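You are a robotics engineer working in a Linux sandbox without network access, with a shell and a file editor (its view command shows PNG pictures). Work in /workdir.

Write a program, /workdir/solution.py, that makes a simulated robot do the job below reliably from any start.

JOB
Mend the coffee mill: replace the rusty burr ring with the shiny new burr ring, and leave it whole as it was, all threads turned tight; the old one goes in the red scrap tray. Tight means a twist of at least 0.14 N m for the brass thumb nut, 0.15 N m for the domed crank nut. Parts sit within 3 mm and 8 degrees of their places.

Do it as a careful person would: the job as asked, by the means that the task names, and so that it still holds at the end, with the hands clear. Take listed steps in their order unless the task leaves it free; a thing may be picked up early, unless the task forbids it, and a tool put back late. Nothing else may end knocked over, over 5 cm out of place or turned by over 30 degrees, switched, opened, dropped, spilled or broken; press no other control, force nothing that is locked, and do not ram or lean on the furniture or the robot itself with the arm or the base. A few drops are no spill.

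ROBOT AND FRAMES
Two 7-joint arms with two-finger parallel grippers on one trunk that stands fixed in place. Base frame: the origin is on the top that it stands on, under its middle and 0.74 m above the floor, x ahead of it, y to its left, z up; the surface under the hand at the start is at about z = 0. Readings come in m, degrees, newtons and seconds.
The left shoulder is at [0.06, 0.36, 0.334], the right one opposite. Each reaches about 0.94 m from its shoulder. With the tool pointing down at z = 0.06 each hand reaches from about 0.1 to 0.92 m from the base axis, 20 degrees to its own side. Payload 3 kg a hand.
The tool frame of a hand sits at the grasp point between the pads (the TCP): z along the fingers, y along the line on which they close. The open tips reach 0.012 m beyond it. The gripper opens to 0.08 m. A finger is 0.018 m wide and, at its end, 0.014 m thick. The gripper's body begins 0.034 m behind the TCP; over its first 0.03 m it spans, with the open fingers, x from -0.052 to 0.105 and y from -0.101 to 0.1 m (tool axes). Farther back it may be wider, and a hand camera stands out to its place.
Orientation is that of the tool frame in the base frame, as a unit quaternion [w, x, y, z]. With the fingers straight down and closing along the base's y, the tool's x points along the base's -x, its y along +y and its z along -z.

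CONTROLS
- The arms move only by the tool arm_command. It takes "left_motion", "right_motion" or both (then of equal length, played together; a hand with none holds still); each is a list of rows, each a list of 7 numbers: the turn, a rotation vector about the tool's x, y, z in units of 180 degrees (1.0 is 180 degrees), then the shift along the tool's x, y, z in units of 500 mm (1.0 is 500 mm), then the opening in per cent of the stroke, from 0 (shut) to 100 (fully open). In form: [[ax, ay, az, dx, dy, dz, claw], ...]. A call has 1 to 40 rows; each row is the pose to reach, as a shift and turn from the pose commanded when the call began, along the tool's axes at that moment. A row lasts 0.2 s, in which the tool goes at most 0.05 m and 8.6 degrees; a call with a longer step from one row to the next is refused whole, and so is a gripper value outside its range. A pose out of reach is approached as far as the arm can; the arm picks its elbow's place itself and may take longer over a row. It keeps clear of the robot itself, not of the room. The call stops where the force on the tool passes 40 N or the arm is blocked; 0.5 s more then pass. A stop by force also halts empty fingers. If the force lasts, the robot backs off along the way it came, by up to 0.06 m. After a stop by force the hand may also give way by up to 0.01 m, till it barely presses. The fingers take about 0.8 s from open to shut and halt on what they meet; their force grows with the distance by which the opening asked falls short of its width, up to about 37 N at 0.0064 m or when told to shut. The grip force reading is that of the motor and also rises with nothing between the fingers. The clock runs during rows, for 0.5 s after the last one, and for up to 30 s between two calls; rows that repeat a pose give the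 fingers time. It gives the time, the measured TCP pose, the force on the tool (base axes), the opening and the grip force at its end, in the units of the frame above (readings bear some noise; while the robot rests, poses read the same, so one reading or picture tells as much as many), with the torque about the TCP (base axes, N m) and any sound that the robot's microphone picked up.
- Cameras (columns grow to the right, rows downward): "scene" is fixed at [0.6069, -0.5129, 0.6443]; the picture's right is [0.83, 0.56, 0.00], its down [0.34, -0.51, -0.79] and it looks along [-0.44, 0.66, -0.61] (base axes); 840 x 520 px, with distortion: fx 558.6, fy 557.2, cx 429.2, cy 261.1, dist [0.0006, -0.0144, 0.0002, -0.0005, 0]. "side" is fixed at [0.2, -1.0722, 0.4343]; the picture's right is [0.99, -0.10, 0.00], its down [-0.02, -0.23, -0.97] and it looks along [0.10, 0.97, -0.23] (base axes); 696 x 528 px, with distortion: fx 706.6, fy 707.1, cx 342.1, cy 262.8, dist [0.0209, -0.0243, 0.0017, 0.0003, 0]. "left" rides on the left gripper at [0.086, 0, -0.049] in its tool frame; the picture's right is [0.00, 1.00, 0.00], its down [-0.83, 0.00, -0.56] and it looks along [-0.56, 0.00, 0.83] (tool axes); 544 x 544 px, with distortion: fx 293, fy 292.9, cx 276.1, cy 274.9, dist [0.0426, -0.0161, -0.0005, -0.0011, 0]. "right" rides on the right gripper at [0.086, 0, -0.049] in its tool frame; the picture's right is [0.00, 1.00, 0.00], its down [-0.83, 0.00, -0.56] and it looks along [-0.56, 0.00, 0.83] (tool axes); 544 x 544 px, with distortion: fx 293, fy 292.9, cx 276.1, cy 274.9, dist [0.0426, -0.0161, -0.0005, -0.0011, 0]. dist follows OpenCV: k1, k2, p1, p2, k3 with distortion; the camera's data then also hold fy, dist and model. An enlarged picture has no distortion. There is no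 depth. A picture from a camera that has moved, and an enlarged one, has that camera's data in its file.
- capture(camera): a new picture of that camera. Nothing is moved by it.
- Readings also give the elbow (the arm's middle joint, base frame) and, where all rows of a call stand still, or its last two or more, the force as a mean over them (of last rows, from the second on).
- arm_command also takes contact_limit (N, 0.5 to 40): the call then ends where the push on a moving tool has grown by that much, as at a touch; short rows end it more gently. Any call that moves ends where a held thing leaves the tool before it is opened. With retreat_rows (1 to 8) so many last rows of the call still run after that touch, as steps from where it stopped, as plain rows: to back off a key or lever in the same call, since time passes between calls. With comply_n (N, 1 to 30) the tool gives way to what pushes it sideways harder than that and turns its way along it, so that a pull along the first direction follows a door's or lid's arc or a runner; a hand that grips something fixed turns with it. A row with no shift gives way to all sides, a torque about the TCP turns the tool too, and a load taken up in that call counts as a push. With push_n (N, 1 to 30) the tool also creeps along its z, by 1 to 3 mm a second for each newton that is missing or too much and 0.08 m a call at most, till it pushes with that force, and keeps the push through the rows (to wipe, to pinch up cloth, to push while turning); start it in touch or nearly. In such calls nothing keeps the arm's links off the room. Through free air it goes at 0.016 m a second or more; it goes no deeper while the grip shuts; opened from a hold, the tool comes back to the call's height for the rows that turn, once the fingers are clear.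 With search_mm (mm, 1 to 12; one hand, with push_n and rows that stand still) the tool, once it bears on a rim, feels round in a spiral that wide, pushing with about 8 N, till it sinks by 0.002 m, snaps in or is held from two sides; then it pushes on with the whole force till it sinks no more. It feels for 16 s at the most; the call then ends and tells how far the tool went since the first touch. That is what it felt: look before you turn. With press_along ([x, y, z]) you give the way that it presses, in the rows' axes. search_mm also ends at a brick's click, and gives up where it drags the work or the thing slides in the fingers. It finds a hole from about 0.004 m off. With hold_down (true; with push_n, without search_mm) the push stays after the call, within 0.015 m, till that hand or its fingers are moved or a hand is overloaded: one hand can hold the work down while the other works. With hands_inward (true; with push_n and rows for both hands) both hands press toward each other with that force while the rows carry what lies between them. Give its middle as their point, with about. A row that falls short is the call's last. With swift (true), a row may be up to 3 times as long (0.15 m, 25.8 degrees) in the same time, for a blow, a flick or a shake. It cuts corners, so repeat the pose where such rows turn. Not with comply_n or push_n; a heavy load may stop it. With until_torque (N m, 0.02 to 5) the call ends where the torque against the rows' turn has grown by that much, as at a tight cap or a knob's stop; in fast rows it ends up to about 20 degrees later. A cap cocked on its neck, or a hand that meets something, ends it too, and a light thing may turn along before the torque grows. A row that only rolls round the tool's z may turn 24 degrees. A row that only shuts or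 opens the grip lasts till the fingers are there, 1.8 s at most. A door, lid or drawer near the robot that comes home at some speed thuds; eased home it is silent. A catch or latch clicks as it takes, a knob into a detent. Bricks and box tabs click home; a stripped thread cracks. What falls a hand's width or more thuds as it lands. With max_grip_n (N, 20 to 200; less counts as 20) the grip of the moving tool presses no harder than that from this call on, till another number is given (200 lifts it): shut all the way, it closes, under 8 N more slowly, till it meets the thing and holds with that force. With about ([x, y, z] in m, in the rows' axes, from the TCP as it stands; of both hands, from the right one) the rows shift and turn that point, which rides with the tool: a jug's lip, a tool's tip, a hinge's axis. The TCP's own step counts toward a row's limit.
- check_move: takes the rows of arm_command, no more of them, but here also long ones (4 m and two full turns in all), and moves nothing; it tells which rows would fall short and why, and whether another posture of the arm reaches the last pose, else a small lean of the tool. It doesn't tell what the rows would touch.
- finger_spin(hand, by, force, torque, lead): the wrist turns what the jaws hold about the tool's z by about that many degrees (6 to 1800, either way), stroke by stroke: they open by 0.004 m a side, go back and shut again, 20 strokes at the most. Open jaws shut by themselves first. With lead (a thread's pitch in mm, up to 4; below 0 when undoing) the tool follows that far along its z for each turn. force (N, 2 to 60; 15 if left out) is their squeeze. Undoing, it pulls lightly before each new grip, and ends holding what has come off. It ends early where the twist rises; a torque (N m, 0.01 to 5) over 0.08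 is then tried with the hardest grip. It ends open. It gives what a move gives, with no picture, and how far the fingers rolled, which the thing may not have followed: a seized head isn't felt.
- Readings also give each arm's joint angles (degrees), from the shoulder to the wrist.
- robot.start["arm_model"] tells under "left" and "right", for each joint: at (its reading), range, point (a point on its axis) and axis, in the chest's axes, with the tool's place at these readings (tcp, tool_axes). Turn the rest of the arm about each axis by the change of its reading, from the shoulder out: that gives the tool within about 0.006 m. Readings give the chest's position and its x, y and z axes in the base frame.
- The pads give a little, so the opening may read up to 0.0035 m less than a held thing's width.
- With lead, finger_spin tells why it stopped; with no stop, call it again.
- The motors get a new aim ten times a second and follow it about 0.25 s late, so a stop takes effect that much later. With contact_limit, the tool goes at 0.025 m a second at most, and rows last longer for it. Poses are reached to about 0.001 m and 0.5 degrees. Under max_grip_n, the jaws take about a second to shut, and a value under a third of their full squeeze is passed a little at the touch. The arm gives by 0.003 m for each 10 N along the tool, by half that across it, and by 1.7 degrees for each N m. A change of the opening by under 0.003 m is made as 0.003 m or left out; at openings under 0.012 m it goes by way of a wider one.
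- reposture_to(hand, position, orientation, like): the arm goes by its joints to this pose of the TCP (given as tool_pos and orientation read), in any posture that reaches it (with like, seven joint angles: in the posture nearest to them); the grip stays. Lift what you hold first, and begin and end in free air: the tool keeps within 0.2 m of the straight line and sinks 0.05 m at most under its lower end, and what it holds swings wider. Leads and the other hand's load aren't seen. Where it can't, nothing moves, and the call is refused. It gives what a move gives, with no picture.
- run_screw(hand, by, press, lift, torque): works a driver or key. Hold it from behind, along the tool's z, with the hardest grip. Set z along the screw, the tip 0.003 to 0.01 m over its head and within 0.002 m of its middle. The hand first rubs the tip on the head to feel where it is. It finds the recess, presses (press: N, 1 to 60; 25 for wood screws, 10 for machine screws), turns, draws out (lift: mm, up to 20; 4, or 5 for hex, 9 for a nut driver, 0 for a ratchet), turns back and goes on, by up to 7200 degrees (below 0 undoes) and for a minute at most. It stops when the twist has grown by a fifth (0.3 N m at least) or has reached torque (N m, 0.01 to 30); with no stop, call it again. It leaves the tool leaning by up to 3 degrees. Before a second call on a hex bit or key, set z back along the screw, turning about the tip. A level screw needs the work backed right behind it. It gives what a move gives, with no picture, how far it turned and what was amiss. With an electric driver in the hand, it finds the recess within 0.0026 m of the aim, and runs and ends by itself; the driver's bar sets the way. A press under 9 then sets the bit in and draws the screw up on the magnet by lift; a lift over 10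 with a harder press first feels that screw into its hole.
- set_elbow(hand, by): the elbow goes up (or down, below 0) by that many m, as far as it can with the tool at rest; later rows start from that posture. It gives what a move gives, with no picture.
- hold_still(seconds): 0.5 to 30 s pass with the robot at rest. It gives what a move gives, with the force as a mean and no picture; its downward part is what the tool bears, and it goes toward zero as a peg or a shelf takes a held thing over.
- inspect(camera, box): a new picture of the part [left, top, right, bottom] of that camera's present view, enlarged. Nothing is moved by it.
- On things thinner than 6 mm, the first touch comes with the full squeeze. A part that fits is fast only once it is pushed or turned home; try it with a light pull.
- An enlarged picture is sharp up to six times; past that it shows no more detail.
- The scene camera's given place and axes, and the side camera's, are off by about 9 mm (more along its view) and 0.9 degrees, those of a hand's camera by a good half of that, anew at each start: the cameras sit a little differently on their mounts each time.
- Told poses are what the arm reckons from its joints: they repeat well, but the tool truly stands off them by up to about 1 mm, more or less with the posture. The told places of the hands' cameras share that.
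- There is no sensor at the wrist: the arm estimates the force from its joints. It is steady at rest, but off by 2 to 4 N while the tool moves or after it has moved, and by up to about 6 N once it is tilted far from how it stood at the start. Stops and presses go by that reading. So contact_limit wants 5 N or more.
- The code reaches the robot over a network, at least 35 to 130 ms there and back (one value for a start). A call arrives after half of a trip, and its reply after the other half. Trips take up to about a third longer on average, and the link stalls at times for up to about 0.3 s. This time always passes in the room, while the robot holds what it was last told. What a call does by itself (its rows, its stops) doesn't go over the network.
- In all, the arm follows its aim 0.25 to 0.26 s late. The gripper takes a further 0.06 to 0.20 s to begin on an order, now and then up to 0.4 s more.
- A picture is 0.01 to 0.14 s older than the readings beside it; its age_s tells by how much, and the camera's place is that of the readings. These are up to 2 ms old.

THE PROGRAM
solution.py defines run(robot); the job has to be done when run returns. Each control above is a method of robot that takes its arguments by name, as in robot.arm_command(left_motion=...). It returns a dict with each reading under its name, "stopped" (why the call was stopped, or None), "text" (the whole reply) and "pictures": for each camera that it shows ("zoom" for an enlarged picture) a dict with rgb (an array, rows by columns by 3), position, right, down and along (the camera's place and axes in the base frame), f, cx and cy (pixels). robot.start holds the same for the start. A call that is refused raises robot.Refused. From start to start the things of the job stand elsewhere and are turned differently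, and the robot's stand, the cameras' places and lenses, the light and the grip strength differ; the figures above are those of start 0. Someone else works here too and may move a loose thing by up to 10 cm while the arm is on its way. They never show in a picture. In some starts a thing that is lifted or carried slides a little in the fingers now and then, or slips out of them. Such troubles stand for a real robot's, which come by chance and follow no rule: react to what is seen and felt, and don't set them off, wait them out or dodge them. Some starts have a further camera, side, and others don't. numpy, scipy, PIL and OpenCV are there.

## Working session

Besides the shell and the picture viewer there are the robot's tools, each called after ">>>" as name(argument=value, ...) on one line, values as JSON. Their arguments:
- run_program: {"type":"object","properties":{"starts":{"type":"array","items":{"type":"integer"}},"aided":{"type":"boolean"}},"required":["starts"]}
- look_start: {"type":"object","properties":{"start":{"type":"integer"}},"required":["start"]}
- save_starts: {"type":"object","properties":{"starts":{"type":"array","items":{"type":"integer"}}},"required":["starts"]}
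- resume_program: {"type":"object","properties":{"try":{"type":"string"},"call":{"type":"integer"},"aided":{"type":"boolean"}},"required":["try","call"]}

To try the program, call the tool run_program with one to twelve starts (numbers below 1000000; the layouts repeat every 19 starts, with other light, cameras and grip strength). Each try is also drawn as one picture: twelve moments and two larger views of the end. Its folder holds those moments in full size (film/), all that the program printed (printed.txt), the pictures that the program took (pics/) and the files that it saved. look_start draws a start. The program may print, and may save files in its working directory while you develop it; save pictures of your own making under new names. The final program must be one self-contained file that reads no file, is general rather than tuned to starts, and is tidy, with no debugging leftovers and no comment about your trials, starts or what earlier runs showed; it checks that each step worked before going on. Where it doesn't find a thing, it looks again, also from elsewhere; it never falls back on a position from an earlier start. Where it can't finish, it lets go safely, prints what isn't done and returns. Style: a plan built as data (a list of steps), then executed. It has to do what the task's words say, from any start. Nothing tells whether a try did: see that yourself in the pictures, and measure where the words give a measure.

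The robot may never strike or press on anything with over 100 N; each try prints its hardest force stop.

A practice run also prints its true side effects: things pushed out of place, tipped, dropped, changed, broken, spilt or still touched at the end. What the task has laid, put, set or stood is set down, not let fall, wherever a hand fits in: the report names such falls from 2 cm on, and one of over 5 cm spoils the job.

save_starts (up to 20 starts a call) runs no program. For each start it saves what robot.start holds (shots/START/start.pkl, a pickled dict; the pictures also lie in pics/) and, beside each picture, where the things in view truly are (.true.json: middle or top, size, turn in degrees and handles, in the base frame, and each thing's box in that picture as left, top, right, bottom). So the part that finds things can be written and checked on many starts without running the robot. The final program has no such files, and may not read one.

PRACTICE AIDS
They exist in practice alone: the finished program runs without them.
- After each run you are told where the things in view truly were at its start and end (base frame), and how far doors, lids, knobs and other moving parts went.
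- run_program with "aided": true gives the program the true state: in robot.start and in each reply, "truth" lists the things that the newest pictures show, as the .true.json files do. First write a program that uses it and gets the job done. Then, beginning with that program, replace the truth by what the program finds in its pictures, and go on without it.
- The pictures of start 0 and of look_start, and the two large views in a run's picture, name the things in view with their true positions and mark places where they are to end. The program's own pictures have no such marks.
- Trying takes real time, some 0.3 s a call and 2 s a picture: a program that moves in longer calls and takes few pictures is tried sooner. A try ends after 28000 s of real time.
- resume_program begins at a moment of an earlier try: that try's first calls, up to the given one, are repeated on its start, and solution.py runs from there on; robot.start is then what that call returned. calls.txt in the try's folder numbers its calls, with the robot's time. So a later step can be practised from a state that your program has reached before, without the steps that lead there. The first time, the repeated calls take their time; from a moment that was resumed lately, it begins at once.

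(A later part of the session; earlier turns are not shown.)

```bash
cd /workdir; sed -n 1,330p dev/a9_mender.py
```

```text
# ---------------------------------------------------------------- handling the parts

# (drawback, turn of the hand for a second look) and (drawback, sideways shift at the top of the way in)
SIDE_LOOKS = ((0, 60), (0.02, -60), (0.3, 0))
SLANTS = [(1 + reach, reach * heading(way)) for reach in (0.09, 0.18) for way in range(0, 360, 45)]
TILTS = (-24, -12, 0, 15, 30, 42)
OVER_SPINDLE = 0.2
STROKE_GAP, RELEASE_GAP, APPROACH_GAP = 0.009, 0.014, 0.018
TABLE_MIDDLE = vec(0.33, -0.02)
TWIST_MARGIN = 1.3
AWKWARD = 0.3
# For a part in the fingers: how far a picture may shift and tip it, and how much of that is taken for noise
JUST_GRIPPED = np.array([[0.002, 0.0005, 0.001, 0.01, 0.15, 0.03], [0.0015, 1, 0.002, 1, 0.025, 1]])
CARRIED = np.array([[0, 0.0005, 0.004, 0.01, 0.15, 0.03], [0, 1, 0, 1, 0.04, 1]])

# How the hand meets a seat: the part's pose there, its grip, the poses to look from and the sweep of a stroke
Visit = namedtuple('Visit', 'seat grip looks sweep')


def upright(pose):
    return pose.tilt > 170


def table_options(place, spins, grips):
    """Ways to a loose part at a place; the choice is (spin, grip, looks)."""
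    options = []
    for grip in grips:
        for spin in spins if grip.fits else (0,):
            down = place.spun(spin) @ grip.hold
            top, hover = down.at_height(TRAVEL_HEIGHT), down.raised(HOVER)
            for drawback, side in SIDE_LOOKS if upright(down) else [(0.1, 0)]:
                looks = [hover.spun(side)] * bool(side) + [hover]
                options.append((drawback + grip.drawback, [top.spun(side), *looks, down, top], (spin, grip, looks)))
            options += [(drawback + grip.drawback, [top.shifted(slant), hover, down], (spin, grip, [hover]))
                        for drawback, slant in SLANTS * (not on_mill(down.p))]
    return options


def above_seat(part, down):
    """The tool pose over `down` at which a part is clear of the mill."""
    return down.at_height(max(OVER_SPINDLE, down.p[2] + part.kind.entry + 0.01))


def attitude(part, inside):
    """The most upright pose in which a hand that holds a part like this can put it on the table."""
    poses = [part.laid(R) for R in [np.eye(3)] + [tool(0 * UP, 0, tilt).R @ inside.R for tilt in TILTS]]
    return min(poses, key=lambda pose: pose.tilt + 360 * (not clears_ground(pose @ inside.inv())))


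def makeshift_grips(part):
    """Grips on a part as it lies, good for carrying it only; from the best of them it can be stood up."""
    pose, (_, handle, point), grips = part.pose, part.kind.fallen, []
    shape, handle, point = part.kind.shape.placed(pose), pose.out(handle.corners), pose.out(point)
    ground = shape.corners[:, 2].min()
    point[2] = max(point[2] + 0.004, ground + 0.016, handle[:, 2].max() - 0.022)
    yaws = (bearing(pose.R[:, 2]) if 20 < pose.tilt < 160 else pose.yaw) + np.arange(0, 360, 15)
    across = np.array([(handle - point) @ heading(yaw + 90) for yaw in yaws])
    widths = np.ptp(across, axis=1)
    steady = (widths < np.minimum(np.roll(widths, 1), np.roll(widths, -1)) + 0.0005) & (widths < 0.068)
    for i, tilt in product(np.flatnonzero(steady), (0, 42) if settled(pose) else TILTS):
        down = tool(point + (across[i].min() + widths[i] / 2) * heading(yaws[i] + 90), yaws[i], tilt)
        balls = hand_balls(widths[i] + APPROACH_GAP)
        if clears_ground(down, ground) and (shape.distance(down.out(balls[:, :3])) > balls[:, 3]).all():
            left = attitude(part, down.inv() @ pose).tilt
            grips.append(Grip(pose.inv() @ down, widths[i], 0.1 + 0.4 * (left > 30) + left / 300, False))
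    return grips


def widest_opening(grips):
    return min(max((grip.width for grip in grips), default=0) + APPROACH_GAP, FULL_OPENING)


class Handler(Finder):
    """Takes parts up, turns nuts and puts parts down."""

    def mill_options(self, part, grips, undoing, sweep=0):
        """Ways to a part's seat; the choice is a visit with the seat in the mill's frame."""
        mill, thread, options = self.scene.mill.pose, part.kind.thread, []
        turns = [(spin, sweep) for spin in part.kind.spins]
        if thread:
            turns = [(low, high - low) if undoing else (high, low - high) for low, high in thread.sectors]
        widest = max(abs(sweep) for _, sweep in turns)
        for (spin, sweep), grip in product(turns, grips):
            seat = (part.seat @ part.askew).spun(spin)
            down = mill @ seat.raised(thread.floor if thread else 0) @ grip.hold
            top, over = above_seat(part, down), Pose(mill.p + TRAVEL_HEIGHT * UP, down.R)
            way_out = [pose.spun(sweep) for pose in [down] + [top, over] * undoing]
            cramped = 0.9 * (1 - abs(sweep) / widest) + 0.8 * (abs(sweep) < 30) if thread else 0
            for drawback, side in SIDE_LOOKS if upright(down) else [(0, 0)]:
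                looks = [over.spun(side)] * bool(side) + [over]
                options.append((drawback + grip.drawback + cramped, [*looks, top, down, *way_out], Visit(seat, grip, looks, sweep)))
        return options

    def visit(self, part, grips, undoing, sweep=0):
        """Measures where the mill is, and goes over a part's seat."""
        mill = self.scene.mill
        if not mill.known:
            self.find(mill)
        visit = self.begin(self.mill_options(part, grips, undoing, sweep), grips[0].width, [mill]).choice
        self.measure(mill, visit.looks)
        visit = visit._replace(seat=mill.pose @ visit.seat)
        if self.load:
            self.check_load()
        hold = self.load.inside.inv() if self.load else visit.grip.hold
        self.arm.insist(self.arm.go(above_seat(part, visit.seat @ hold)))
        return visit

    # ---- the fingers

    def holds(self, grip):
        width = self.arm.width
        return abs(width - grip.width) < 0.003 if grip.fits else 0.6 * grip.width < width < grip.width + 0.008

    def insist_on_load(self):
        if not self.holds(self.load.grip):
            raise Trouble(f'the {self.load.part.name} is not held as it was')

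    def close_on(self, part, grip, pose):
        """Goes down round a part that has this pose and shuts the fingers on it."""
        arm, down = self.arm, pose @ grip.hold
        opening = grip.width + (STROKE_GAP if part.fitted and part.kind.thread else APPROACH_GAP)
        arm.insist(arm.go(down.at_height(max(arm.aim.p[2], down.p[2])), opening))
        arm.insist(arm.go(down.raised(min(HOVER, arm.aim.p[2] - down.p[2]))))
        arm.insist(arm.go(down, shift=0.005, rest=1, contact_limit=12))
        arm.insist(arm.grip(0))
        if not self.holds(grip):
            part.known = False
            raise Trouble(f'the fingers missed the {part.name}')

    def take_up(self, part, grip, pose):
        """Notes that the part, which has this pose, is now in the fingers."""
        inside = Pose((self.arm.pose.inv() @ pose).p, grip.hold.inv().R)
        inside.p[1] = grip.hold.inv().p[1]
        part.pose, part.fitted, part.rise, part.askew, part.met = None, False, 0.0, SQUARELY, True
        self.load = Load(part, grip, inside, inside)
        self.check_load(JUST_GRIPPED)

    def check_load(self, play=CARRIED):
        """Looks at the held part, and allows for how it has slid or tipped in the fingers."""
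        arm, (part, grip, inside, seen), (freedom, noise) = self.arm, self.load, play
        self.insist_on_load()
        view = arm.look((arm.pose @ inside).out(part.middle), 1.7 * part.radius + 0.03)
        pivot = standing(view.tool.p, bearing(view.tool.R[:, 1]) - 90)
        level = pivot.inv() @ view.tool
        shape, things = part.kind.shape.placed(level @ seen), self.scene.bulk()
        starts = [pivot.nudged([0, 0, -sunk, 0, tip, 0])
                  for sunk in np.arange(-0.001, 0.016, 0.002) for tip in ((-0.09, 0, 0.09) if part.radius > 0.04 else (0,))]
        found, support = max((match([view], shape, start, freedom, 0.003, things) for start in starts),
                             key=lambda fit: fit[1] - 8 * abs(fit[0].p[2] - pivot.p[2]))
        change = pivot.inv() @ found
        if support > GOOD_MATCH:
            twist = np.r_[change.p, rotvec(change.R)]
            sure = SQUARELY.nudged(twist - np.clip(twist, -noise, noise))
            self.load = Load(part, grip, level.inv() @ sure @ level @ inside, level.inv() @ change @ level @ seen)

    def distrust_grip(self):
        """Marks the present grip as good for carrying only."""
        self.load = self.load._replace(grip=self.load.grip._replace(width=self.arm.width, fits=False))

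    def shortfall(self, pose):
        """How far above a pose the held part stands."""
        return (self.arm.pose @ self.load.inside).p[2] - pose.p[2]

    def lower(self, pose):
        """Lowers the held part slowly to a pose, or till it bears on something."""
        arm, goal = self.arm, (pose @ self.load.inside.inv()).raised(-0.001)
        for limit in (9, 12):
            arm.go(goal, shift=0.0018, rest=1, contact_limit=limit)
            self.insist_on_load()
            if not arm.stopped or self.shortfall(pose) < 0.0015 or arm.force[2] > 7:
                break

    def let_go(self, gap):
        (part, grip, inside, _), self.load = self.load, None
        part.pose, part.known, part.astray = self.arm.pose @ inside, grip.fits, not grip.fits
        self.arm.grip(max(grip.width, self.arm.width) + gap)

    # ---- threads

    def stroke(self, nut, now, start, steps):
        """Rows that open the fingers, go back to start, shut, and turn the nut by these steps."""
        gap, begin = nut.kind.grips[0].width + STROKE_GAP, start.raised(nut.lift)
        nut.rise = float(np.clip(nut.rise + PITCH * sum(steps) / 360, 0, THREAD_LENGTH))
        return ([(pose, gap) for pose in [now] + between(now, begin, ROW_SHIFT, ROW_ROLL)] +
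                [(begin.spun(angle), 0) for angle in np.cumsum([0] + steps)])

    def spin(self, nut, start, sweep, turns):
        """Turns a free-running nut, stroke by stroke, and ends holding it."""
        arm, count = self.arm, int(np.ceil(abs(sweep) / ROW_ROLL))
        strokes, per_call = int(np.ceil(360 * turns / abs(sweep))), MAX_ROWS // (2 * count + 3)
        for first in range(0, strokes, per_call):
            rows = []
            for _ in range(min(per_call, strokes - first)):
                rows += self.stroke(nut, rows[-1][0] if rows else arm.aim, start, [sweep / count] * count + [0])
            arm.insist(arm.play(rows))
            if not self.holds(nut.kind.grips[0]):
                raise Trouble(f'the fingers lost the {nut.name}')

    def unscrew(self, nut, start, sweep):
        """Undoes a nut till a light pull lifts it."""
        arm = self.arm
        for turns in [(THREAD_LENGTH - nut.rise) / PITCH + 0.6] + [0.7] * 4:
            self.spin(nut, start, sweep, turns)
            held = arm.aim
            arm.insist(arm.go(held.raised(0.004), shift=0.001, rest=2))
            if arm.sag > -0.002 and arm.force[2] > -7:
                return arm.insist(arm.go(held, rest=1))
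            arm.insist(arm.go(held, shift=0.002))
        raise Trouble(f'the {nut.name} does not come off')

    def tighten(self, nut, start, sweep):
        """Two slow strokes at the full squeeze, in which the pads slip once the nut is tight."""
        for _ in range(2):
            self.arm.insist(self.arm.play(self.stroke(nut, self.arm.aim, start, [-4.0] * int(min(abs(sweep), 44) / 4))))

    def screw_down(self, nut, start, sweep):
        """Runs a nut down its thread and tightens it till it withstands more than the twist that is asked for."""
        arm, gap = self.arm, nut.kind.grips[0].width + STROKE_GAP
        arm.insist(arm.go(start.raised(nut.lift)))
        self.spin(nut, start, sweep, max(nut.rise / PITCH - 0.1, 0))
        for rounds_left in range(12, 0, -1):
            self.tighten(nut, start, sweep)
            middle = start.raised(nut.lift).spun(np.clip(sweep / 2, -22, 0))
            arm.insist(arm.grip(gap) and arm.go(middle))
            tight = arm.resists(TWIST_MARGIN * nut.kind.thread.twist) or rounds_left < 5 and 'no room' in (arm.stopped or '')
            arm.insist(arm.grip(gap) and arm.go(middle))
            if tight:
                self.tighten(nut, start, sweep)
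                return arm.insist(arm.grip(gap) and arm.go(start.raised(nut.lift)))
        raise Trouble(f'the {nut.name} does not get tight')

    # ---- off the mill and onto it

    def take_off(self, part):
        arm = self.arm
        seat, grip, _, sweep = self.visit(part, part.kind.grips, True)
        self.close_on(part, grip, seat.raised(part.lift))
        if part.kind.thread:
            self.unscrew(part, seat @ grip.hold, sweep)
        self.take_up(part, grip, seat.spun(sweep).raised(part.rise))
        arm.insist(arm.go(arm.aim.raised(0.016), shift=0.002, contact_limit=14))
        arm.insist(arm.go(arm.aim.at_height(above_seat(part, seat @ grip.hold).p[2]), shift=0.008))

    def usable_grips(self, part):
        """The grips in which a part can be brought to its seat, each with its drawback there."""
        scene, grips = self.scene, []
        for grip in [grip for grip in part.kind.grips if grip.hold not in part.spurned] or part.kind.grips:
            routes = self.planner.routes(self.mill_options(part, [grip], False), hand_balls(grip.width),
                                         scene.bulk(part), scene.bulk(part, scene.mill))
            grips += [grip._replace(drawback=min(2 - route.merit, 0.7)) for route in routes[:1]]
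        return grips or part.kind.grips

    def insert(self, part):
        """Lowers the held part onto its seat, or a nut onto the start of its thread, and lets go of it."""
        arm = self.arm
        try:
            visit = self.visit(part, [self.load.grip], False)
        except NoWay:
            part.spurned.append(self.load.grip.hold)
            self.distrust_grip()
            raise
        rise = THREAD_LENGTH if part.kind.thread else 0
        rest = visit.seat.raised(rise)
        goal = rest @ self.load.inside.inv()
        arm.insist(arm.go(goal.raised(part.kind.entry - rise), shift=0.02))
        self.lower(rest)
        for attempt in range(4):
            if self.shortfall(rest) > 0.0015:
                arm.go(arm.aim, rest=4)
                self.check_load()
            if self.shortfall(rest) < part.kind.play:
                self.let_go(STROKE_GAP if part.kind.thread else 0.016)
                part.fitted, part.rise = True, rise
                return visit._replace(seat=visit.seat.shifted((part.pose.p - rest.p) * [1, 1, 0] * bool(attempt)))
            if attempt < 3:
                arm.feel_in()
        arm.insist(arm.go(arm.aim.at_height(goal.p[2] + part.kind.entry + 0.01), shift=0.003, contact_limit=14))
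        self.distrust_grip()
        raise Trouble(f'the {part.name} does not go home')

    def confirm(self, part, looks):
        """Makes sure by pictures that a part sits in its place on the mill, and gives its pose against its seat."""
        scene, mill = self.scene, self.scene.mill
        self.rise()
        views = self.views_from(looks, partial(self.look_at, mill)) + [self.look_at(part)]
        mill.pose, _ = self.best_match(mill, views[:-1], [mill.pose], 0.006)
        seat, others = mill.pose @ part.seat, scene.shape(mill, [part]).placed(mill.pose)
        freedom = ON_SEAT * [1, 1, 1, 1, 1, bool(part.kind.period)]
        starts = [seat.raised(rise).spun(spin) for rise in (0, 0.004, 0.008, 0.014)
                  for spin in ((-10, -5, 0, 5, 10) if part.kind is CRANK_KIND else (0,))]
        pose, support = max((match(views, part.kind.shape, start, freedom, 0.003, others) for start in starts), key=lambda fit: fit[1])
        if support < GOOD_MATCH:
            part.pose, part.fitted, part.known, part.astray = seat, False, False, True
            raise Trouble(f'the {part.name} is not on its seat')
        part.note_perch(seat.inv() @ pose)
        if part.rise:
            raise Trouble(f'the {part.name} is not right down')
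        return seat.inv() @ pose

    # ---- off the table and onto it

    def ease_of_taking(self, part, grips):
        return self.ease(table_options(part.pose, part.kind.spins, grips), widest_opening(grips), [part])

    def pick_up(self, part, grips):
        arm = self.arm
        spin, grip, looks = self.begin(table_options(part.pose, part.kind.spins, grips), widest_opening(grips), [part]).choice
        arm.insist(arm.grip(grip.width + APPROACH_GAP))
        self.measure(part, looks)
        if not grip.fits:
            grip = min(makeshift_grips(part), key=lambda other: (part.pose @ other.hold).angle_to(arm.aim), default=None)
            if not grip or (part.pose @ grip.hold).angle_to(arm.aim) > 18:
                raise Trouble(f'the {part.name} does not lie as it seemed to')
        self.close_on(part, grip, part.pose.spun(spin))
        self.take_up(part, grip, part.pose.spun(spin))
        arm.insist(arm.go(arm.aim.raised(0.03), shift=0.01))

    def free_places(self, part):
        """Places on the bare table, handy for the arm and away from other things, best first."""
        scene, cells = self.scene, np.dstack([PLAN_GRID, np.full(self.bare.shape, 0.015)])[::3, ::3]
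        room = cv2.distanceTransform(self.bare.astype(np.uint8), cv2.DIST_L2, 5)[::3, ::3] * CELL
        room = np.minimum(room, (self.planner.body + self.planner.own_pedestal + BACK_WALL).distance(cells) - 0.08)
        for thing in scene.loose:
            margin = 0.05 if thing in (scene.mill, scene.leaflet) or thing.kind is RING_KIND else 0.01
            room = np.minimum(room, solid(thing.pose.out(thing.kind.shape.corners)).distance(cells) - margin)
        hopper = scene.things['hopper']
        for kept in self.free_places(hopper)[:1] if hopper.fitted and part is not hopper else []:
            room = np.minimum(room, np.linalg.norm(cells - kept, axis=2) - hopper.radius - 0.01)
```

```bash
cd /workdir; sed -n 331,610p dev/a9_mender.py
```

```text
        reach = np.linalg.norm((cells - self.right.chain.shoulder)[..., :2], axis=2)
        merit = (np.minimum(room - part.radius, 0.035) - 0.25 * np.maximum(np.abs(reach - 0.53) - 0.11, 0) -
                 0.06 * np.linalg.norm(cells - TABLE_MIDDLE, axis=2) - (room < part.radius - 0.02))
        places = []
        while len(places) < 8 and merit.max() > -0.5:
            places.append(cells[np.unravel_index(merit.argmax(), merit.shape)] * [1, 1, 0])
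            merit[np.linalg.norm(cells - places[-1], axis=2) < 0.05] = -1
        return places

    def placings(self, places, step=0.05):
        """Options for putting the held part down with its middle at one of these points, each a step worse than the last."""
        part, grip, inside, _ = self.load
        laid, options = part.laid(np.eye(3)) if grip.fits else attitude(part, inside), []
        for (rank, point), yaw in product(enumerate(places), range(0, 360, 30)):
            place = standing(point, yaw) @ laid
            down = place @ inside.inv()
            handy = abs(wrap(down.yaw + 180 - bearing(point - self.arm.chain.shoulder) - 30))
            options += [(drawback + step * rank + 0.001 * handy,
                         [down.at_height(TRAVEL_HEIGHT).shifted(slant), down.raised(HOVER), down.raised(0.003)], place)
                        for drawback, slant in [(0, 0 * UP)] + SLANTS * (rank == 0)]
        return options

    def set_down(self, options):
        """Puts the held part down at the best of some (drawback, path, place) options, and sees how it stands."""
        arm, (part, grip, _, _) = self.arm, self.load
        place = self.begin(options, grip.width + RELEASE_GAP).choice
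        self.check_load()
        goal = place @ self.load.inside.inv()
        arm.insist(arm.go(goal.raised(HOVER)))
        if arm.go(goal.raised(0.018), shift=0.005, contact_limit=10):
            self.lower(place.raised(0.001))
        if self.shortfall(place) > 0.003:
            self.check_load()
            self.lower(place.raised(0.001))
        if self.shortfall(place) > (0.006 if grip.fits else 0.025):
            self.bare &= np.linalg.norm(PLAN_GRID - place.p[:2], axis=2) > 0.02
            self.distrust_grip()
            raise Trouble(f'something is in the way under the {part.name}')
        self.let_go(RELEASE_GAP)
        if grip.fits:
            part.pose = standing(part.pose.p, part.pose.yaw).at_height(place.p[2])
            self.measure(part, [arm.aim.raised(HOVER)])
        else:
            self.find(part)

    def park(self):
        """Puts the held part on the table; a ring is turned so that it can be taken again in a grip that fits the mill."""
        part, grip = self.load.part, self.load.grip
        options = self.placings(self.free_places(part))
        if part.kind is RING_KIND and not grip.fits and self.arm is self.right:
            things, grips = self.scene.bulk(), self.usable_grips(part)
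            balls, ranked = hand_balls(widest_opening(grips)), []
            for drawback, path, place in [option for option in options if option[0] < 0.3]:
                ways = [way for way in table_options(righted(place), part.kind.spins, grips) if way[0] < 1]
                ranked += [(drawback - route.merit, path, place) for route in self.planner.routes(ways, balls, things, things)[:1]]
            options += ranked
        self.set_down(options)

    def hand_over(self):
        """Puts down what is held in a makeshift way or by the left hand, and makes the right arm the working one."""
        if self.load and (self.arm is self.left or not self.load.grip.fits):
            self.park()
        if self.arm is self.left:
            self.change_arms()

    def shift(self, part):
        """Moves a part to a handy place and stands it more upright, with the left hand if the right can hardly get at it."""
        grips = makeshift_grips(part) + [grip._replace(drawback=0) for grip in part.kind.grips if settled(part.pose)]
        part.shifts += 1
        if self.ease_of_taking(part, grips) <= (AWKWARD if part.shifts % 2 and part.pose.p[1] > -0.1 else HOPELESS):
            self.change_arms()
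            if self.arm.mount is NOMINAL_MOUNT:
                self.calibrate()
        self.pick_up(part, grips)
        self.park()
        self.hand_over()

    def fetch(self, part, grips):
        """Takes a part in one of these grips from wherever and however it lies, unless it turns out to be on the mill."""
        for _ in range(5):
            if not part.known:
                self.find(part)
            if part.fitted:
                return
            if settled(part.pose) and self.ease_of_taking(part, grips) > (AWKWARD if part.shifts < 3 else HOPELESS):
                return self.pick_up(part, grips)
            self.shift(part)
        raise Trouble(f'the {part.name} can not be taken')


# ---------------------------------------------------------------- the steps of the job

SQUARE, TURNED = 2.5, 12
HANDY_MILL, COST_OF_TURNING = 1.0, 0.4


class Mender(Handler):
    """Each step goes on from whatever state its part is in, so that it can be tried again."""

    def get_ready(self):
        """Sees to it that the right arm is at work, and that no fallen part lies on the mill where the hand can get at it."""
        self.hand_over()
        for part in self.scene.parts:
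            fallen = part.known and not part.fitted and not self.load and on_mill(part.pose.p)
            if fallen and part.shifts < 4 and self.ease_of_taking(part, makeshift_grips(part)) > AWKWARD:
                self.shift(part)

    def lay_aside(self, part):
        if not (part.fitted or part.known or self.load):
            self.find(part)
        if part.fitted:
            self.take_off(part)
        if self.load:
            self.park()

    def scrap(self, part):
        scene = self.scene
        if not (part.fitted or self.load):
            self.find(scene.tray)
            self.find(part)
            if scene.in_tray(part.pose.out(part.middle)):
                return
            self.fetch(part, part.kind.grips)
        if part.fitted:
            self.take_off(part)
        self.find(scene.tray)
        self.set_down(self.placings([scene.tray.pose.out(vec(x, 0, TRAY_FLOOR)) for x in (0, 0.02, -0.02)], 0.6))

    def refit(self, part):
        thread = part.kind.thread
        if not (part.fitted or self.load):
            self.fetch(part, self.usable_grips(part))
        if part.fitted and part.rise and not thread:
            self.take_off(part)
        if self.load:
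            visit = self.insert(part)
        else:
            visit = self.visit(part, part.kind.grips, False)
            if thread:
                self.close_on(part, visit.grip, visit.seat.raised(part.lift))
        if thread:
            self.screw_down(part, visit.seat @ visit.grip.hold, visit.sweep)
        self.confirm(part, visit.looks[::-1])

    def square_up(self, crank, lead=0.0):
        """Turns the crank by its knob to the middle of its play on the spindle, or `lead` degrees past that."""
        arm, mill, options = self.arm, self.scene.mill, []
        for grip, (drawback, side) in product(KNOB_GRIPS, SIDE_LOOKS):
            down = mill.pose @ crank.seat @ grip.hold
            looks = [Pose(mill.pose.p + TRAVEL_HEIGHT * UP, down.R).spun(spin) for spin in (side, 0)]
            options.append((drawback + grip.drawback, [*looks, down.at_height(TRAVEL_HEIGHT), down], (grip, looks)))
        grip, looks = self.begin(options, widest_opening(KNOB_GRIPS), [mill]).choice
        for _ in range(3):
            yaw = self.confirm(crank, looks).yaw
            if abs(yaw - lead) < SQUARE:
                return
            self.close_on(crank, grip, mill.pose @ crank.seat.spun(yaw))
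            arm.insist(arm.go(mill.pose @ crank.seat.spun(lead) @ grip.hold, shift=0.001, rest=2))
            arm.insist(arm.grip(grip.width + APPROACH_GAP))
        raise Trouble(f'the {crank.name} does not stay square')

    def turn_mill(self, yaw):
        """Turns the whole mill on the table by its hopper."""
        arm, mill, hopper = self.arm, self.scene.mill, self.scene.things['hopper']
        for _ in range(3):
            if not mill.known:
                self.find(mill)
            sweep = wrap(yaw - mill.pose.yaw)
            if abs(sweep) < TURNED:
                return
            seat, grip, _, _ = self.visit(hopper, hopper.kind.grips, True, sweep)
            self.close_on(hopper, grip, seat)
            start = arm.aim
            done = arm.play([(pose, 0) for pose in between(start, start.spun(sweep), ROW_SHIFT, 4)])
            mill.pose, mill.known = mill.pose.spun(arm.pose.yaw - start.yaw), False
            arm.insist(done and arm.grip(FULL_OPENING))
        raise Trouble('the mill does not turn')

    def ease_if_turned(self, sweep):
        """The merit of the worst way to the thumb nuts and the ring, were the mill turned by so much."""
        scene, mill = self.scene, self.scene.mill
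        now, sides = mill.pose, np.concatenate([layer(rim(0.136, 0.136), z) for z in (0.005, 0.045, PLATE_TOP)])
        swept = np.array([now.spun(angle).out(sides) for angle in np.linspace(0, sweep, 10)])
        if sweep and self.in_the_way(mill).distance(swept).min() < 0.008:
            return HOPELESS
        mill.pose = now.spun(sweep)
        merits = [self.ease(self.mill_options(part, part.kind.grips, True), part.kind.grips[0].width, [mill])
                  for part in scene.parts if part.kind is THUMB_NUT_KIND or part.kind is RING_KIND]
        mill.pose = now
        return min(merits)

    def make_handy(self):
        """Turns the mill if the hand has too little room at a thumb nut as it stands."""
        merits = {0: self.ease_if_turned(0)}
        if merits[0] < HANDY_MILL:
            merits.update({sweep: self.ease_if_turned(sweep) - COST_OF_TURNING - 0.001 * abs(sweep) for sweep in (-90, -60, -30, 30, 60, 90)})
            self.turn_mill(self.scene.mill.pose.yaw + max(merits, key=merits.get))

    def turn_back(self):
        self.turn_mill(self.scene.first_yaw)

    # ---- when a step has gone wrong

    def recover(self):
        """Finds out whether the fingers still hold their load, gets the hand up and looks at what stood near it."""
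        arm, low = self.arm, self.arm.pose.p[2] < 0.13
        if self.load:
            arm.grip(0)
            part, grip, inside, _ = self.load
            if arm.width < 0.6 * grip.width:
                part.pose, part.known, part.astray, self.load = arm.pose @ inside, False, True, None
            elif not self.holds(grip):
                self.distrust_grip()
        if not self.load and arm.width > 0.002:
            arm.grip(arm.width + STROKE_GAP)
        near = [thing for thing in self.scene.loose if low and thing.met and level_gap(thing.pose.p, arm.pose.p) < 0.15]
        arm.go(arm.aim.raised(0.02), shift=0.004)
        with suppress(Trouble):
            self.rise()
        for thing in near:
            with suppress(Trouble):
                self.find(thing)

    def withdraw(self):
        """Puts down what the fingers hold and lifts the hand clear."""
        for _ in range(4):
            try:
                if self.load:
                    self.park()
                return self.rise(0.36)
            except (Trouble, self.arm.robot.Refused):
                self.recover()


# ---------------------------------------------------------------- the plan

PLAN = [
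    ('find the things', Mender.survey, None),
    ('take off the', Mender.lay_aside, 'domed nut'),
    ('take off the', Mender.lay_aside, 'crank'),
    ('make room at the thumb nuts', Mender.make_handy, None),
    ('take off the', Mender.lay_aside, 'first thumb nut'),
    ('take off the', Mender.lay_aside, 'second thumb nut'),
    ('take off the', Mender.lay_aside, 'hopper'),
    ('scrap the', Mender.scrap, 'rusty burr ring'),
    ('fit the', Mender.refit, 'new burr ring'),
    ('fit the', Mender.refit, 'hopper'),
    ('screw on the', Mender.refit, 'first thumb nut'),
    ('screw on the', Mender.refit, 'second thumb nut'),
    ('stand the mill as it stood', Mender.turn_back, None),
    ('fit the', Mender.refit, 'crank'),
    ('screw on the', Mender.refit, 'domed nut'),
    ('turn back the', partial(Mender.square_up, lead=3), 'crank'),
    ('tighten the', Mender.refit, 'domed nut'),
    ('square up the', Mender.square_up, 'crank'),
    ('check on the', Mender.scrap, 'rusty burr ring'),
]
ATTEMPTS = 8


def run(robot):
    mender = Mender(robot)
    for index, (words, action, name) in enumerate(PLAN):
        for _ in range(ATTEMPTS):
            try:
                mender.get_ready()
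                action(mender, *[mender.scene.things[name]] if name else [])
                break
            except (Trouble, robot.Refused) as trouble:
                print(f'{words} {name or ""}: {trouble}')
                mender.recover()
        else:
            mender.withdraw()
            print('Not done:', '; '.join(f'{words} {name or ""}' for words, _, name in PLAN[index:]))
            return
    mender.withdraw()
    print('The mill is mended.')
```

```bash
cd /workdir; cat /tmp/ev.py; cat dev/dbg.py; cat dev/res.py; cat dev/ed.py dev/mk.sh dev/sl.sh dev/brief.sh; cat /tmp/t1.py
```

```text
import sys
exec(open('/workdir/dev/vlib.py').read())
SH={'new burr ring':'new','rusty burr ring':'rusty','hopper':'hopper','crank':'crank','first thumb nut':'thumb','second thumb nut':'thumb','domed nut':'dome'}
def stats(views,shape,others):
    out=[]
    for v in views:
        level=standing(shape.corners.mean(0)); s=shape.placed(level.inv())
        P,_=match([v],s,level,np.array([.002,.002,0,0,0,0]),0.004,others)
        pts,ac=v.outline(s.placed(P),others); whole=len(v.outline(s.placed(P))[0])
        if len(pts)<5: out.append((0,0,0)); continue
        span=max(2.5,0.0005*v.f/np.linalg.norm(P.p-v.camera.p))
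        off,sure=v.edge_offsets(v.pixels(pts),ac,span); b=sure*(np.abs(off)<0.6*span)
        w=(ac@disc(1,12)[:6].T)**4
        sh=b@w/(w.sum(0)+1)
        out.append((b.mean(),sh.min(),len(pts)/whole))
    return np.round(out,2).tolist()
if __name__=='__main__':
  for run in sys.argv[1:]:
    D,view=load_run('/workdir/runs/'+run)
    for m in [m for m in D['matches'] if m['kind']=='locate' and m['reach']>0.05][:70]:
        S=scene_of(m); t=S.things[m['name']]; V=[view(n) for n in m['views']]; P=Pose(*m['pose'])
        tr=V[-1].truth.get(SH[t.name],[]); err=min([np.linalg.norm(np.array(x[0])-P.out(t.middle)) for x in tr]+[9])
        print(m['views'],t.name,'TRUE ' if err<0.01 else 'false',m['support'],stats(V,t.kind.shape.placed(P),S.bulk(t)+MAST))


# ---- debugging wrappers (development only)
import builtins,traceback,pickle,time,functools
_print=builtins.print
def log(*a):
    with open('log.txt','a') as f: _print(*a,file=f)
def print(*a): _print(*a); log('PRINT',*a)
_S=dict(calls=0,t=0,truth={},views=[],depth=0,robot=None,mender=None)
def _p(P): return 'None' if P is None else f'({P.p[0]:.4f},{P.p[1]:.4f},{P.p[2]:.4f}|{P.yaw:.1f},{P.tilt:.1f})'
def _d(P): return f'{(P.p*1000).round(1)}{np.degrees(rotvec(P.R)).round(1)}'
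_SH={'coffee mill box':'box','shiny new burr ring':'new','rusty burr ring':'rusty','copper hopper':'hopper','mill crank':'crank','brass thumb nut':'thumb','domed crank nut':'dome','red scrap tray':'tray','leaflet':'leaf'}
class Spy:
    def __init__(s,r): s._r=r; s.start=_S['start']=r.start; s.Refused=r.Refused
    def __getattr__(s,n):
        f=getattr(s._r,n)
        def g(**k):
            try: r=f(**k)
            except s.Refused as e: log('  REFUSED',n,str(e)[:200]); raise
            _S['calls']+=1; _S['t']=r.get('time',_S['t'])
            if n=='check_move':
                if 'fall short' in r['text']: log('  CHECK',r['text'][:260].replace('\n',' '))
                return r
            ex=' | '.join(l for l in r['text'].split('\n') if not l.startswith(('left_','right_','chest','time','head','stops so far'))).split('joints allow')[0]
            if n!='inspect':
                h='left' if 'left_motion' in k or k.get('hand')=='left' else 'right'; m=k.get(h+'_motion',[])
                log(f"    #{_S['calls']} t{_S['t']} {h[0].upper()}{n[:3]}{len(m)} p{np.round(r[h+'_tool_pos'],4).tolist()} F{r[h+'_ft_force']} Tz{r[h+'_wrist_torque'][2]} w{r[h+'_gripper_width']} g{r[h+'_gripper_force']} J{np.round(r[h+'_joint angles']).astype(int).tolist()}",r['stopped'] or '',ex[:200] if len(ex)>12 else '')
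            ch=[]; seen={}
            for x in r.get('truth',[]):
                if x['name'] in _SH:
                    nm=_SH[x['name']]; seen.setdefault(nm,[]).append((x.get('centre'),x.get('yaw'),x.get('tilt')))
            for nm,v in seen.items():
                if _S['truth'].get(nm)!=v: ch.append(f'{nm}{v}'); _S['truth'][nm]=v
            if ch: log('        T',' '.join(ch))
            return r
        return g
def _wrap(cls,name,pre=None,post=None):
    f=getattr(cls,name)
    @functools.wraps(f)
    def g(s,*a,**k):
        if _S.get('quiet'): return f(s,*a,**k)
        nm=' '.join(x.name for x in a if isinstance(x,Thing))
        if pre: log(f'  {name} {nm}',pre(s,*a,**k) if callable(pre) else '')
        t0=time.process_time(); r=f(s,*a,**k)
        if post: log(f'  ={name} {nm}',post(s,r,*a,**k))
        return r
    setattr(cls,name,g); return g
_look=Arm.look
def look(s,*a,**k):
    v=_look(s,*a,**k); v.no=_S['calls']; _S['views'].append(dict(no=v.no,width=s.width,mount=(s.mount.p,s.mount.R),truth=dict(_S['truth']))); return v
Arm.look=look
_match=match; _M=[]
def match(views,shape,pose,freedom,reach,others=Shape(),mount_play=np.zeros(6)):
    r=_match(views,shape,pose,freedom,reach,others,mount_play); nos=[v.no for v in views]; _S['best']=(nos,max(round(r[1],2),_S['best'][1] if _S.get('best',[0])[0]==nos else 0)); _S['last']=(nos,round(r[1],2)); return r
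def _state():
    m=_S['mender']; return {n:dict(met=t.met,fitted=t.fitted,rise=t.rise,known=t.known,astray=t.astray,pose=t.pose and (t.pose.p,t.pose.R)) for n,t in m.scene.things.items()}
def _rec(kind,thing,pose,**k):
    m=_S['mender']; _M.append(dict(kind=kind,name=thing.name,views=_S['last'][0],support=_S['last'][1],pose=(pose.p,pose.R),state=_state(),load=m.load and (m.load.part.name,m.load.inside.p,m.load.inside.R),**k))
    return ''
_wrap(Mender,'best_match',post=lambda s,r,t,*a:_rec('best',t,r[0])+f"{_p(r[0])} {_S['last']} was {_p(t.pose)}")
_wrap(Mender,'guesses',post=lambda s,r,t,*a:[_p(x) for x in r])
_wrap(Mender,'calibrate',True,post=lambda s,r:f"{_p(s.scene.mill.pose)} {_d(NOMINAL_MOUNT.inv()@s.arm.mount)} {_S['last']}")
_wrap(Mender,'travel',lambda s,r:f'merit {r.merit:.2f} to {_p(r.path[0])} end {_p(r.path[-1])} q{np.degrees(r.posture).round()}')
_wrap(Mender,'check_load',post=lambda s,r,*a:(_S.update(last=_S['best']) or '')+_rec('hand',s.load.part,s.load.seen)+f"{s.load.part.name} {'fresh' if a else ''} inside {_d(s.load.inside@s.load.grip.hold)} seen {_d(s.load.seen@s.load.grip.hold)} {_S['last']}")
_wrap(Arm,'resists',post=lambda s,r,t:f'{t:.3f} {r}'); _wrap(Mender,'change_arms',True)
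_wrap(Mender,'lower',post=lambda s,r,g:f'err {(((s.arm.pose@s.load.inside).p-g.p)*1000).round(1)} F{s.arm.force} {s.load.part.name}')
_wrap(Mender,'confirm',post=lambda s,r,p,l:f"{_d(r)} {_S['best']}")
_wrap(Mender,'ease_if_turned',post=lambda s,r,w:f'{w} {r:.2f}'); _wrap(Mender,'ease_of_taking',post=lambda s,r,p,g:f'{len(g)} grips {r:.2f}')
_locate=Finder.locate
def locate(s,part,views,spot,reach):
    _S['quiet']=True; t0=time.process_time()
    try: r=_locate(s,part,views,spot,reach)
    finally: _S['quiet']=False
    _S['last']=([v.no for v in views],round(r[1],2))
    if r[0]: _rec('locate',part,r[0],spot=spot,reach=reach)
    log(f"  =locate {part.name} at {spot.round(3)} {_p(r[0])} mid {r[0] and r[0].out(part.middle).round(4)} {_S['last']} {time.process_time()-t0:.0f}s"); return r
Finder.locate=locate
_wrap(Arm,'feel_in',True)
for _n in ('take_off','pick_up','park','insert','unscrew','screw_down','find','recover','hunt','shift','turn_mill'): _wrap(Mender,_n,True)
def _step(f,i):
    def g(m,*a):
        _S['mender']=m; _S['step']=i; log(f"STEP {getattr(f,'func',f).__name__} {a[0].name if a else ''} call {_S['calls']} t{_S['t']}")
        pickle.dump(_dump(m),open(f"state_{_S['calls']}.pkl",'wb'))
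        return f(m,*a)
    return g
def _dump(m):
    P=lambda x:x and (x.p,x.R)
    return dict(things={n:dict(fitted=t.fitted,rise=t.rise,known=t.known,met=t.met,astray=t.astray,pose=P(t.pose)) for n,t in m.scene.things.items()},mount=P(m.right.mount),aim=P(m.arm.aim),opening=m.arm.opening,bare=np.packbits(m.bare),
        load=m.load and (m.load.part.name,P(m.load.grip.hold),tuple(m.load.grip[1:]),P(m.load.inside),P(m.load.seen)),step=_S.get('step'),first_yaw=m.scene.first_yaw,model={k:_S['start'][k] for k in('arm_model','chest position','chest axes')})
PLAN=[(w,_step(f,i),n) for i,(w,f,n) in enumerate(PLAN)]
_run=run
def run(robot):
    try: _run(Spy(robot))
    except Exception: print('EXC',traceback.format_exc()[-700:])
    if _S['mender']: pickle.dump(_dump(_S['mender']),open(f"state_{_S['calls']}.pkl",'wb'))
    log('END',_S['t'],_S['calls']); pickle.dump(dict(views=_S['views'],matches=_M),open('dbg.pkl','wb'))
import sys,base64,zlib,subprocess
run,call,x=sys.argv[1:4]
blob=base64.b64encode(zlib.compress(open(f'/workdir/runs/{run}/state_{call}.pkl','rb').read())).decode()
src=f'''
import base64,zlib
_STATE=pickle.loads(zlib.decompress(base64.b64decode("{blob}")))
class Resumed:
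    def __init__(s,robot):
        s._r=robot; s.start=dict(robot.hold_still(seconds=0.5)); s.start.update(_STATE['model'])
        s.start['pictures']={{h:robot.capture(camera=h)['pictures'][h] for h in ('left','right')}}; s.Refused=robot.Refused
    def __getattr__(s,n): return getattr(s._r,n)
def restore(R):
    m=Mender(R); D=_STATE; P=lambda x:x and Pose(*x)
    for n,t in D['things'].items():
        x=m.scene.things[n]; x.fitted,x.rise,x.known,x.met,x.pose=t['fitted'],t['rise'],t['known'],t['met'],P(t['pose']); x.astray=t.get('astray',False)
    m.scene.first_yaw=D.get('first_yaw',m.scene.mill.pose.yaw)
    m.arm.mount=P(D['mount']); m.arm.opening=D['opening']; m.bare=np.unpackbits(D['bare'])[:m.bare.size].reshape(m.bare.shape)>0
    m.planner.mind(m.idle.chain,m.idle.joints); _S['mender']=m; m.arm.calibrated=True
    if D['load']:
        n,h,g,i,s=D['load']; m.load=Load(m.scene.things[n],Grip(P(h),*g),P(i),P(s))
    return m
def go_on(m,R,first=None,last=None):
    global PLAN,Mender
    PLAN=PLAN[_STATE['step'] if first is None else first:last]; K=Mender
    class Again(K):
        def __new__(c,r): return m
    Mender=Again
    _run(R)
def run(robot):
    R=Spy(Resumed(robot))
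    try: main(restore(R),R)
    except Exception: print('EXC',traceback.format_exc()[-900:])
    log('END',_S['t'],_S['calls']); pickle.dump(dict(views=_S['views'],matches=_M),open('dbg.pkl','wb'))
'''+open(x).read()
open('/tmp/extra.py','w').write(src); subprocess.run(['/workdir/dev/mk.sh','/tmp/extra.py'])
def sub(f,a,b):
    f='/workdir/dev/'+f if '/' not in f else f
    s=open(f).read(); assert s.count(a)==1,(f,a,s.count(a)); open(f,'w').write(s.replace(a,b))
#!/bin/bash
cd /workdir; cat dev/a[0-9]*_*.py > /tmp/final.py
if [ "$1" = final ]; then cp /tmp/final.py solution.py; else cat /tmp/final.py dev/dbg.py $1 > solution.py; fi; python3 -m py_compile solution.py; wc -l solution.py
sed -E 's/ (new|hopper|rusty|tray|leaf)\[\(\[[^]]*\][^]]*\]//g; s/ thumb\[\(\[[^]]*\][^]]*\][^]]*\]//; s/ J\[[^]]*\]//' | grep -v "^ *T$" | cut -c1-170
grep -v "^ *#.* [RL]\(arm\|rep\)[0-9]* p.*g[0-9.]* J[^a-z]*$" | sed -E 's/ J\[[^]]*\]//; s/; the commanded pose.*//; s/ (tray|leaf)\[\(\[[^]]*\][^]]*\]//g' | grep -v "^ *T$" | cut -c1-${1:-200}
import sys
sys.argv=['x']
__name__='m'
exec(open('/workdir/dev/mock.py').read())
import os
for n in map(int,os.environ['N'].split(',')):
    R=Mock(n); M=Mender(R); L=layout(n)
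    for k,p in L.items(): t=M.scene.things[k]; t.pose=p; t.known=t.met=True
    M.scene.things['crank'].fitted=M.scene.things['domed nut'].fitted=False
    M.stow_idle_arm(); mill=M.scene.mill; now=mill.pose
    for w in (0,-90,-60,-30,30,60,90):
        mill.pose=now.spun(w); out=[]
        for part in M.scene.parts[2:4]+M.scene.parts[5:6]:
            for u in (True,False):
                r=M.routes(M.mill_options(part,part.kind.grips,u),part.kind.grips[0].width,[mill])
                out.append((round(float(r[0].merit),2),int(r[0].choice.sweep)) if r else None)
        mill.pose=now
        sides=np.concatenate([layer(rim(0.136, 0.136), z) for z in (0.005, 0.045, PLATE_TOP)])
        cl=M.in_the_way(mill).distance(np.array([now.spun(a).out(sides) for a in np.linspace(0,w,10)])).min()
        print(n,w,out,round(cl,3),flush=True)
        if w==0 and all(o and o[0]>1.4 for o in out[:4]): break
```

```bash
cd /workdir; cat dev/vlib.py; ls runs | tail -8; cat dev/mockall.sh; sed -n 1,200p dev/mock.py
```

```text
import glob,json,pickle,time,os
for _f in sorted(glob.glob('/workdir/dev/a[0-9]_*.py')): exec(compile(open(_f).read(),_f,'exec'))
def load_views(f,tags=None):
    out=[]
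    for v in pickle.load(open(f,'rb')):
        if tags and v['tag'] not in tags: continue
        p=dict(v['pic'])
        if 'dist' in p:
            p['rgb']=cv2.undistort(p['rgb'],np.array([[p['f'],0,p['cx']],[0,p['fy'],p['cy']],[0,0,1]]),np.array(p['dist']))
        w=View(p,finger_shape(v['width']),NOMINAL_MOUNT); w.tag=v['tag']; w.truth=v.get('truth',[]); out.append(w)
    return out
def png_view(f,width,mount=NOMINAL_MOUNT):
    p=json.load(open(f.replace('.png','.json'))); p['rgb']=cv2.imread(f)[...,::-1].copy()
    if 'dist' in p: p['rgb']=cv2.undistort(p['rgb'],np.array([[p['f'],0,p['cx']],[0,p['fy'],p['cy']],[0,0,1]]),np.array(p['dist']))
    return View(p,finger_shape(width),mount)
def overlay(view,shapes,scale=1.5,gamma=0.7):
    im=cv2.resize((255*(view.image/255)**gamma).astype(np.uint8)[...,::-1],None,fx=scale,fy=scale,interpolation=cv2.INTER_CUBIC).copy()
    allS=sum(shapes,Shape())
    for s in shapes:
        pts,_=view.outline(s,allS,spacing=4)
        for u in view.pixels(pts): cv2.circle(im,(int(round(((u[0]+.5)*scale-.5)*16)),int(round(((u[1]+.5)*scale-.5)*16))),12,(0,255,0),-1,cv2.LINE_AA,4)
    return im
def sheet(ims,cols,f='/tmp/m.png'):
    ims=list(ims)+[np.zeros_like(ims[0])]*(-len(ims)%cols)
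    cv2.imwrite(f,np.vstack([np.hstack(ims[i:i+cols]) for i in range(0,len(ims),cols)]))
def ortho(view,pose,half,n=700,grid=0.005,gamma=0.7):
    g=(np.arange(n)-n/2)*2*half/n; X,Y=np.meshgrid(g,-g); P=pose.out(np.stack([X,Y,0*X],-1))
    im=cv2.remap((255*(view.image/255)**gamma).astype(np.uint8)[...,::-1],view.pixels(P).astype(np.float32),None,cv2.INTER_CUBIC).copy()
    k=int(half/grid)
    for i in range(-k,k+1):
        u=int(round(n/2+i*grid*n/2/half))
        for j in range(-k,k+1): cv2.circle(im,(u,int(round(n/2+j*grid*n/2/half))),2 if i*j==0 else 1,(0,255,0),-1)
        if i%2==0: cv2.putText(im,f'{i*grid*1000:.0f}',(u-8,12),0,0.4,(255,255,0),1)
    return im
def mill_truth(views):
    for v in views:
        for t in v.truth:
            if t['name']=='coffee mill box': return standing(vec(*t['centre'][:2]),t['yaw'])
def mdesc(m):
    d=NOMINAL_MOUNT.inv()@m; return f'{(d.p*1000).round(2)} {np.degrees(rotvec(d.R)).round(2)}'
def whole():
    return BOX+HOPPER.placed(standing(0.09*UP,45))+THUMB_NUT.at(*STUDS[0][:2],0.095)+THUMB_NUT.at(*STUDS[1][:2],0.095)+CRANK.at(0,0,0.147)+DOME_NUT.at(0,0,0.161)
def truth_of(run):
    T={}
    for v in pickle.load(open(f'{run}/views.pkl','rb')):
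        for t in v['truth']: T[t['name']]=t
    s=run.split('start')[1]
    for f in glob.glob(f'/workdir/shots/{s}/pics/*.true.json'):
        for t in json.load(open(f))['things']: T.setdefault(t['name'],t)
    return T
def tpose(t): return standing(vec(*(t.get('centre') or t['top'])[:2]),t['yaw'])
def load_run(run):
    D=pickle.load(open(f'{run}/dbg.pkl','rb')); V={v['no']:v for v in D['views']}
    def view(no):
        v=V[no]; w=png_view(sorted(glob.glob(f'{run}/pics/*_zoom.png'),key=lambda f:int(f.split('/')[-1].split('_')[0]))[list(V).index(no)],v['width'],Pose(*v['mount'])); w.truth=v['truth']; w.no=no; return w
    return D,view
def scene_of(m):
    S=Scene()
    for n,t in m['state'].items():
        x=S.things[n]; x.fitted,x.rise,x.known=t['fitted'],t['rise'],t['known']; x.pose=t['pose'] and Pose(*t['pose']); x.astray=t.get('astray',False); x.met=t['met']
    return S
043_start62
043_start67
044_start53
045_start49
045_start50
045_start53
045_start60
045_start67
cd /workdir; (python3 dev/mock.py 0,1,2,3,4,5,6,7,8,9 > /tmp/m1.txt 2>&1 &  python3 dev/mock.py 10,11,12,13,14,15,16,17,18 > /tmp/m2.txt 2>&1; wait); cat /tmp/m1.txt /tmp/m2.txt | cut -c1-260
import sys,json,glob,pickle,time,os
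os.environ['OMP_NUM_THREADS']='1'; os.environ['OPENBLAS_NUM_THREADS']='1'
exec(open('/workdir/dev/vlib.py').read())
def layout(s):
    T={}
    for f in glob.glob(f'/workdir/shots/{s}/pics/*.true.json'):
        for t in json.load(open(f))['things']: T.setdefault(t['name'],t)
    return {'coffee mill':tpose(T['coffee mill box']),'scrap tray':tpose(T['scrap']),'leaflet':tpose(T['leaflet'])@Pose((0,-0.0965,0)),'new burr ring':tpose(T['shiny new burr ring'])}
class Mock:
    class Refused(Exception): pass
    def __init__(s,n):
        s.start=pickle.load(open(f'/workdir/shots/{n}/start.pkl','rb')); s.st=dict(s.start); s.t=0; s.W=0.02; s.pics=0
        s.K={h:Chain(s.start,h) for h in('left','right')}; s.q={h:np.radians(s.start[h+'_joint angles'])[None] for h in s.K}
        s.aim={h:Pose(*[x[0] for x in s.K[h].forward(s.q[h])[:2]]) for h in s.K}; s.minslack=99
    def reply(s,h,stop=None):
        P=s.aim[h]; x,y,z,w=Rotation.from_matrix(P.R).as_quat(); s.st.update({h+'_tool_pos':P.p,h+'_orientation':[w,x,y,z],h+'_joint angles':np.degrees(s.q[h][0]),'stopped':None,'text':stop or ''}); return s.st
    def arm_command(s,contact_limit=None,push_n=0,search_mm=0,press_along=0,**k):
        (key,rows),=k.items(); h=key[:-7]; a=s.aim[h]; assert 1<=len(rows)<=40
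        for r in rows:
            P=a.nudged(np.r_[np.array(r[3:6])*.5,np.array(r[:3])*np.pi]); d=s.aim[h].inv()@P
            assert np.linalg.norm(d.p)<=0.05 and s.aim[h].angle_to(P)<=(24 if np.abs(np.r_[d.p[:2],d.R[:2,2]]).max()<1e-6 else 8.6),(d.p,s.aim[h].angle_to(P))
            q,ok=s.K[h].solve(P,s.q[h],15)
            if not ok[0]: print('     OUT OF REACH',P.p.round(3),round(P.yaw),np.degrees(s.q[h]).round()); return s.reply(h,'out of reach')
            s.q[h]=q; s.aim[h]=P; s.t+=0.2; s.st[h+'_gripper_width']=r[6]*0.0008 or s.W
        s.t+=0.6; return s.reply(h)
    def check_move(s,**k): return {'text':''}
    def reposture_to(s,hand,position,orientation,like):
        w,x,y,z=orientation; s.aim[hand]=Pose(position,Rotation.from_quat([x,y,z,w]).as_matrix()); s.q[hand]=np.radians(like)[None]; s.t+=3.5; return s.reply(hand)
    def inspect(s,camera,box):
        assert min(box)>=0 and max(box)<=544; s.pics+=1
        c=s.aim[camera]@NOMINAL_MOUNT
        return {'pictures':{'zoom':dict(rgb=np.full((544,544,3),150,np.uint8),f=293,cx=272,cy=272,position=c.p,right=c.R[:,0],down=c.R[:,1],along=c.R[:,2])}}
def trial(n,L,verbose=False):
    R=Mock(n); g=globals(); merits=[]; parks=[]; rooms=[]
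    def fake(views,shape,pose,*a,**k):
        for v in views: v.mount=Pose(NOMINAL_MOUNT.p,NOMINAL_MOUNT.R)
        return pose,0.7
    g['match']=fake
    Mender.guesses=lambda s,t,*a:[L[t.name]]
    Mender.best_match=lambda s,t,v,gs,r:(gs[0],0.7)
    def close_on(s,part,grip,pose): R.W=grip.width; return _close(s,part,grip,pose)
    def travel(s,route):
        merits.append((round(float(route.merit),2),s.arm.side[0]+' '+cur[0]))
        if verbose: print('    ',s.arm.side[0],cur[0],round(route.merit,2),route.path[-1].p.round(3),round(route.path[-1].yaw),np.degrees(route.posture).round())
        return _travel(s,route)
    def swing(s,goal,j):
        if s is M.arm: rooms.append((round(float(M.planner.swing_room(s.joints,j,M.balls(),M.scene.bulk())),3),round(float(M.planner.swing_room(s.joints,j,M.balls(),Shape())),3),cur[0]))
        return _swing(s,goal,j)
    Mender.close_on=close_on; Mender.travel=travel; Arm.swing=swing
    Arm.resists=lambda s,t:True
    yaws=iter([0,-9,3,-3,0]*3); Mender.confirm=lambda s,p,l:(_confirm(s,p,l),standing(0*UP,next(yaws) if p.name=='crank' else 0))[1]
    Mender.locate=lambda s,p,v,spot,r:(righted(p.pose),0.7)
    def turned(s,w):
        r=_turned(s,w); turns.append((w,round(float(r),2))); return r
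    turns=[]; Mender.ease_if_turned=turned
    M=Mender(R); cur=['']; t0=time.time()
    for words,action,name in PLAN:
        cur[0]=f'{words.split()[0]} {name}'
        try: M.get_ready(); action(M,*[M.scene.things[name]] if name else [])
        except Trouble as e: print('FAIL',n,cur[0],e); break
        if name and action is Mender.lay_aside: parks.append(M.scene.things[name].pose.p[:2].round(2).tolist())
        if action is Mender.survey: M.bare&=(PLAN_GRID[...,0]<0.67)&(PLAN_GRID[...,1]>-0.52)
    print(n,f'sim {R.t:.0f}s cpu {time.time()-t0:.0f}s pics {R.pics} swings {len(merits)} left {sum(m[1][0]=="l" for m in merits)}',sorted(merits)[:3],min(rooms),turns,flush=True); return M
_confirm=Mender.confirm; _turned=Mender.ease_if_turned; _close=Mender.close_on; _travel=Mender.travel; _swing=Arm.swing
if __name__=='__main__':
    for n in map(int,sys.argv[1].split(',')): trial(n,layout(n),len(sys.argv)>2)
```

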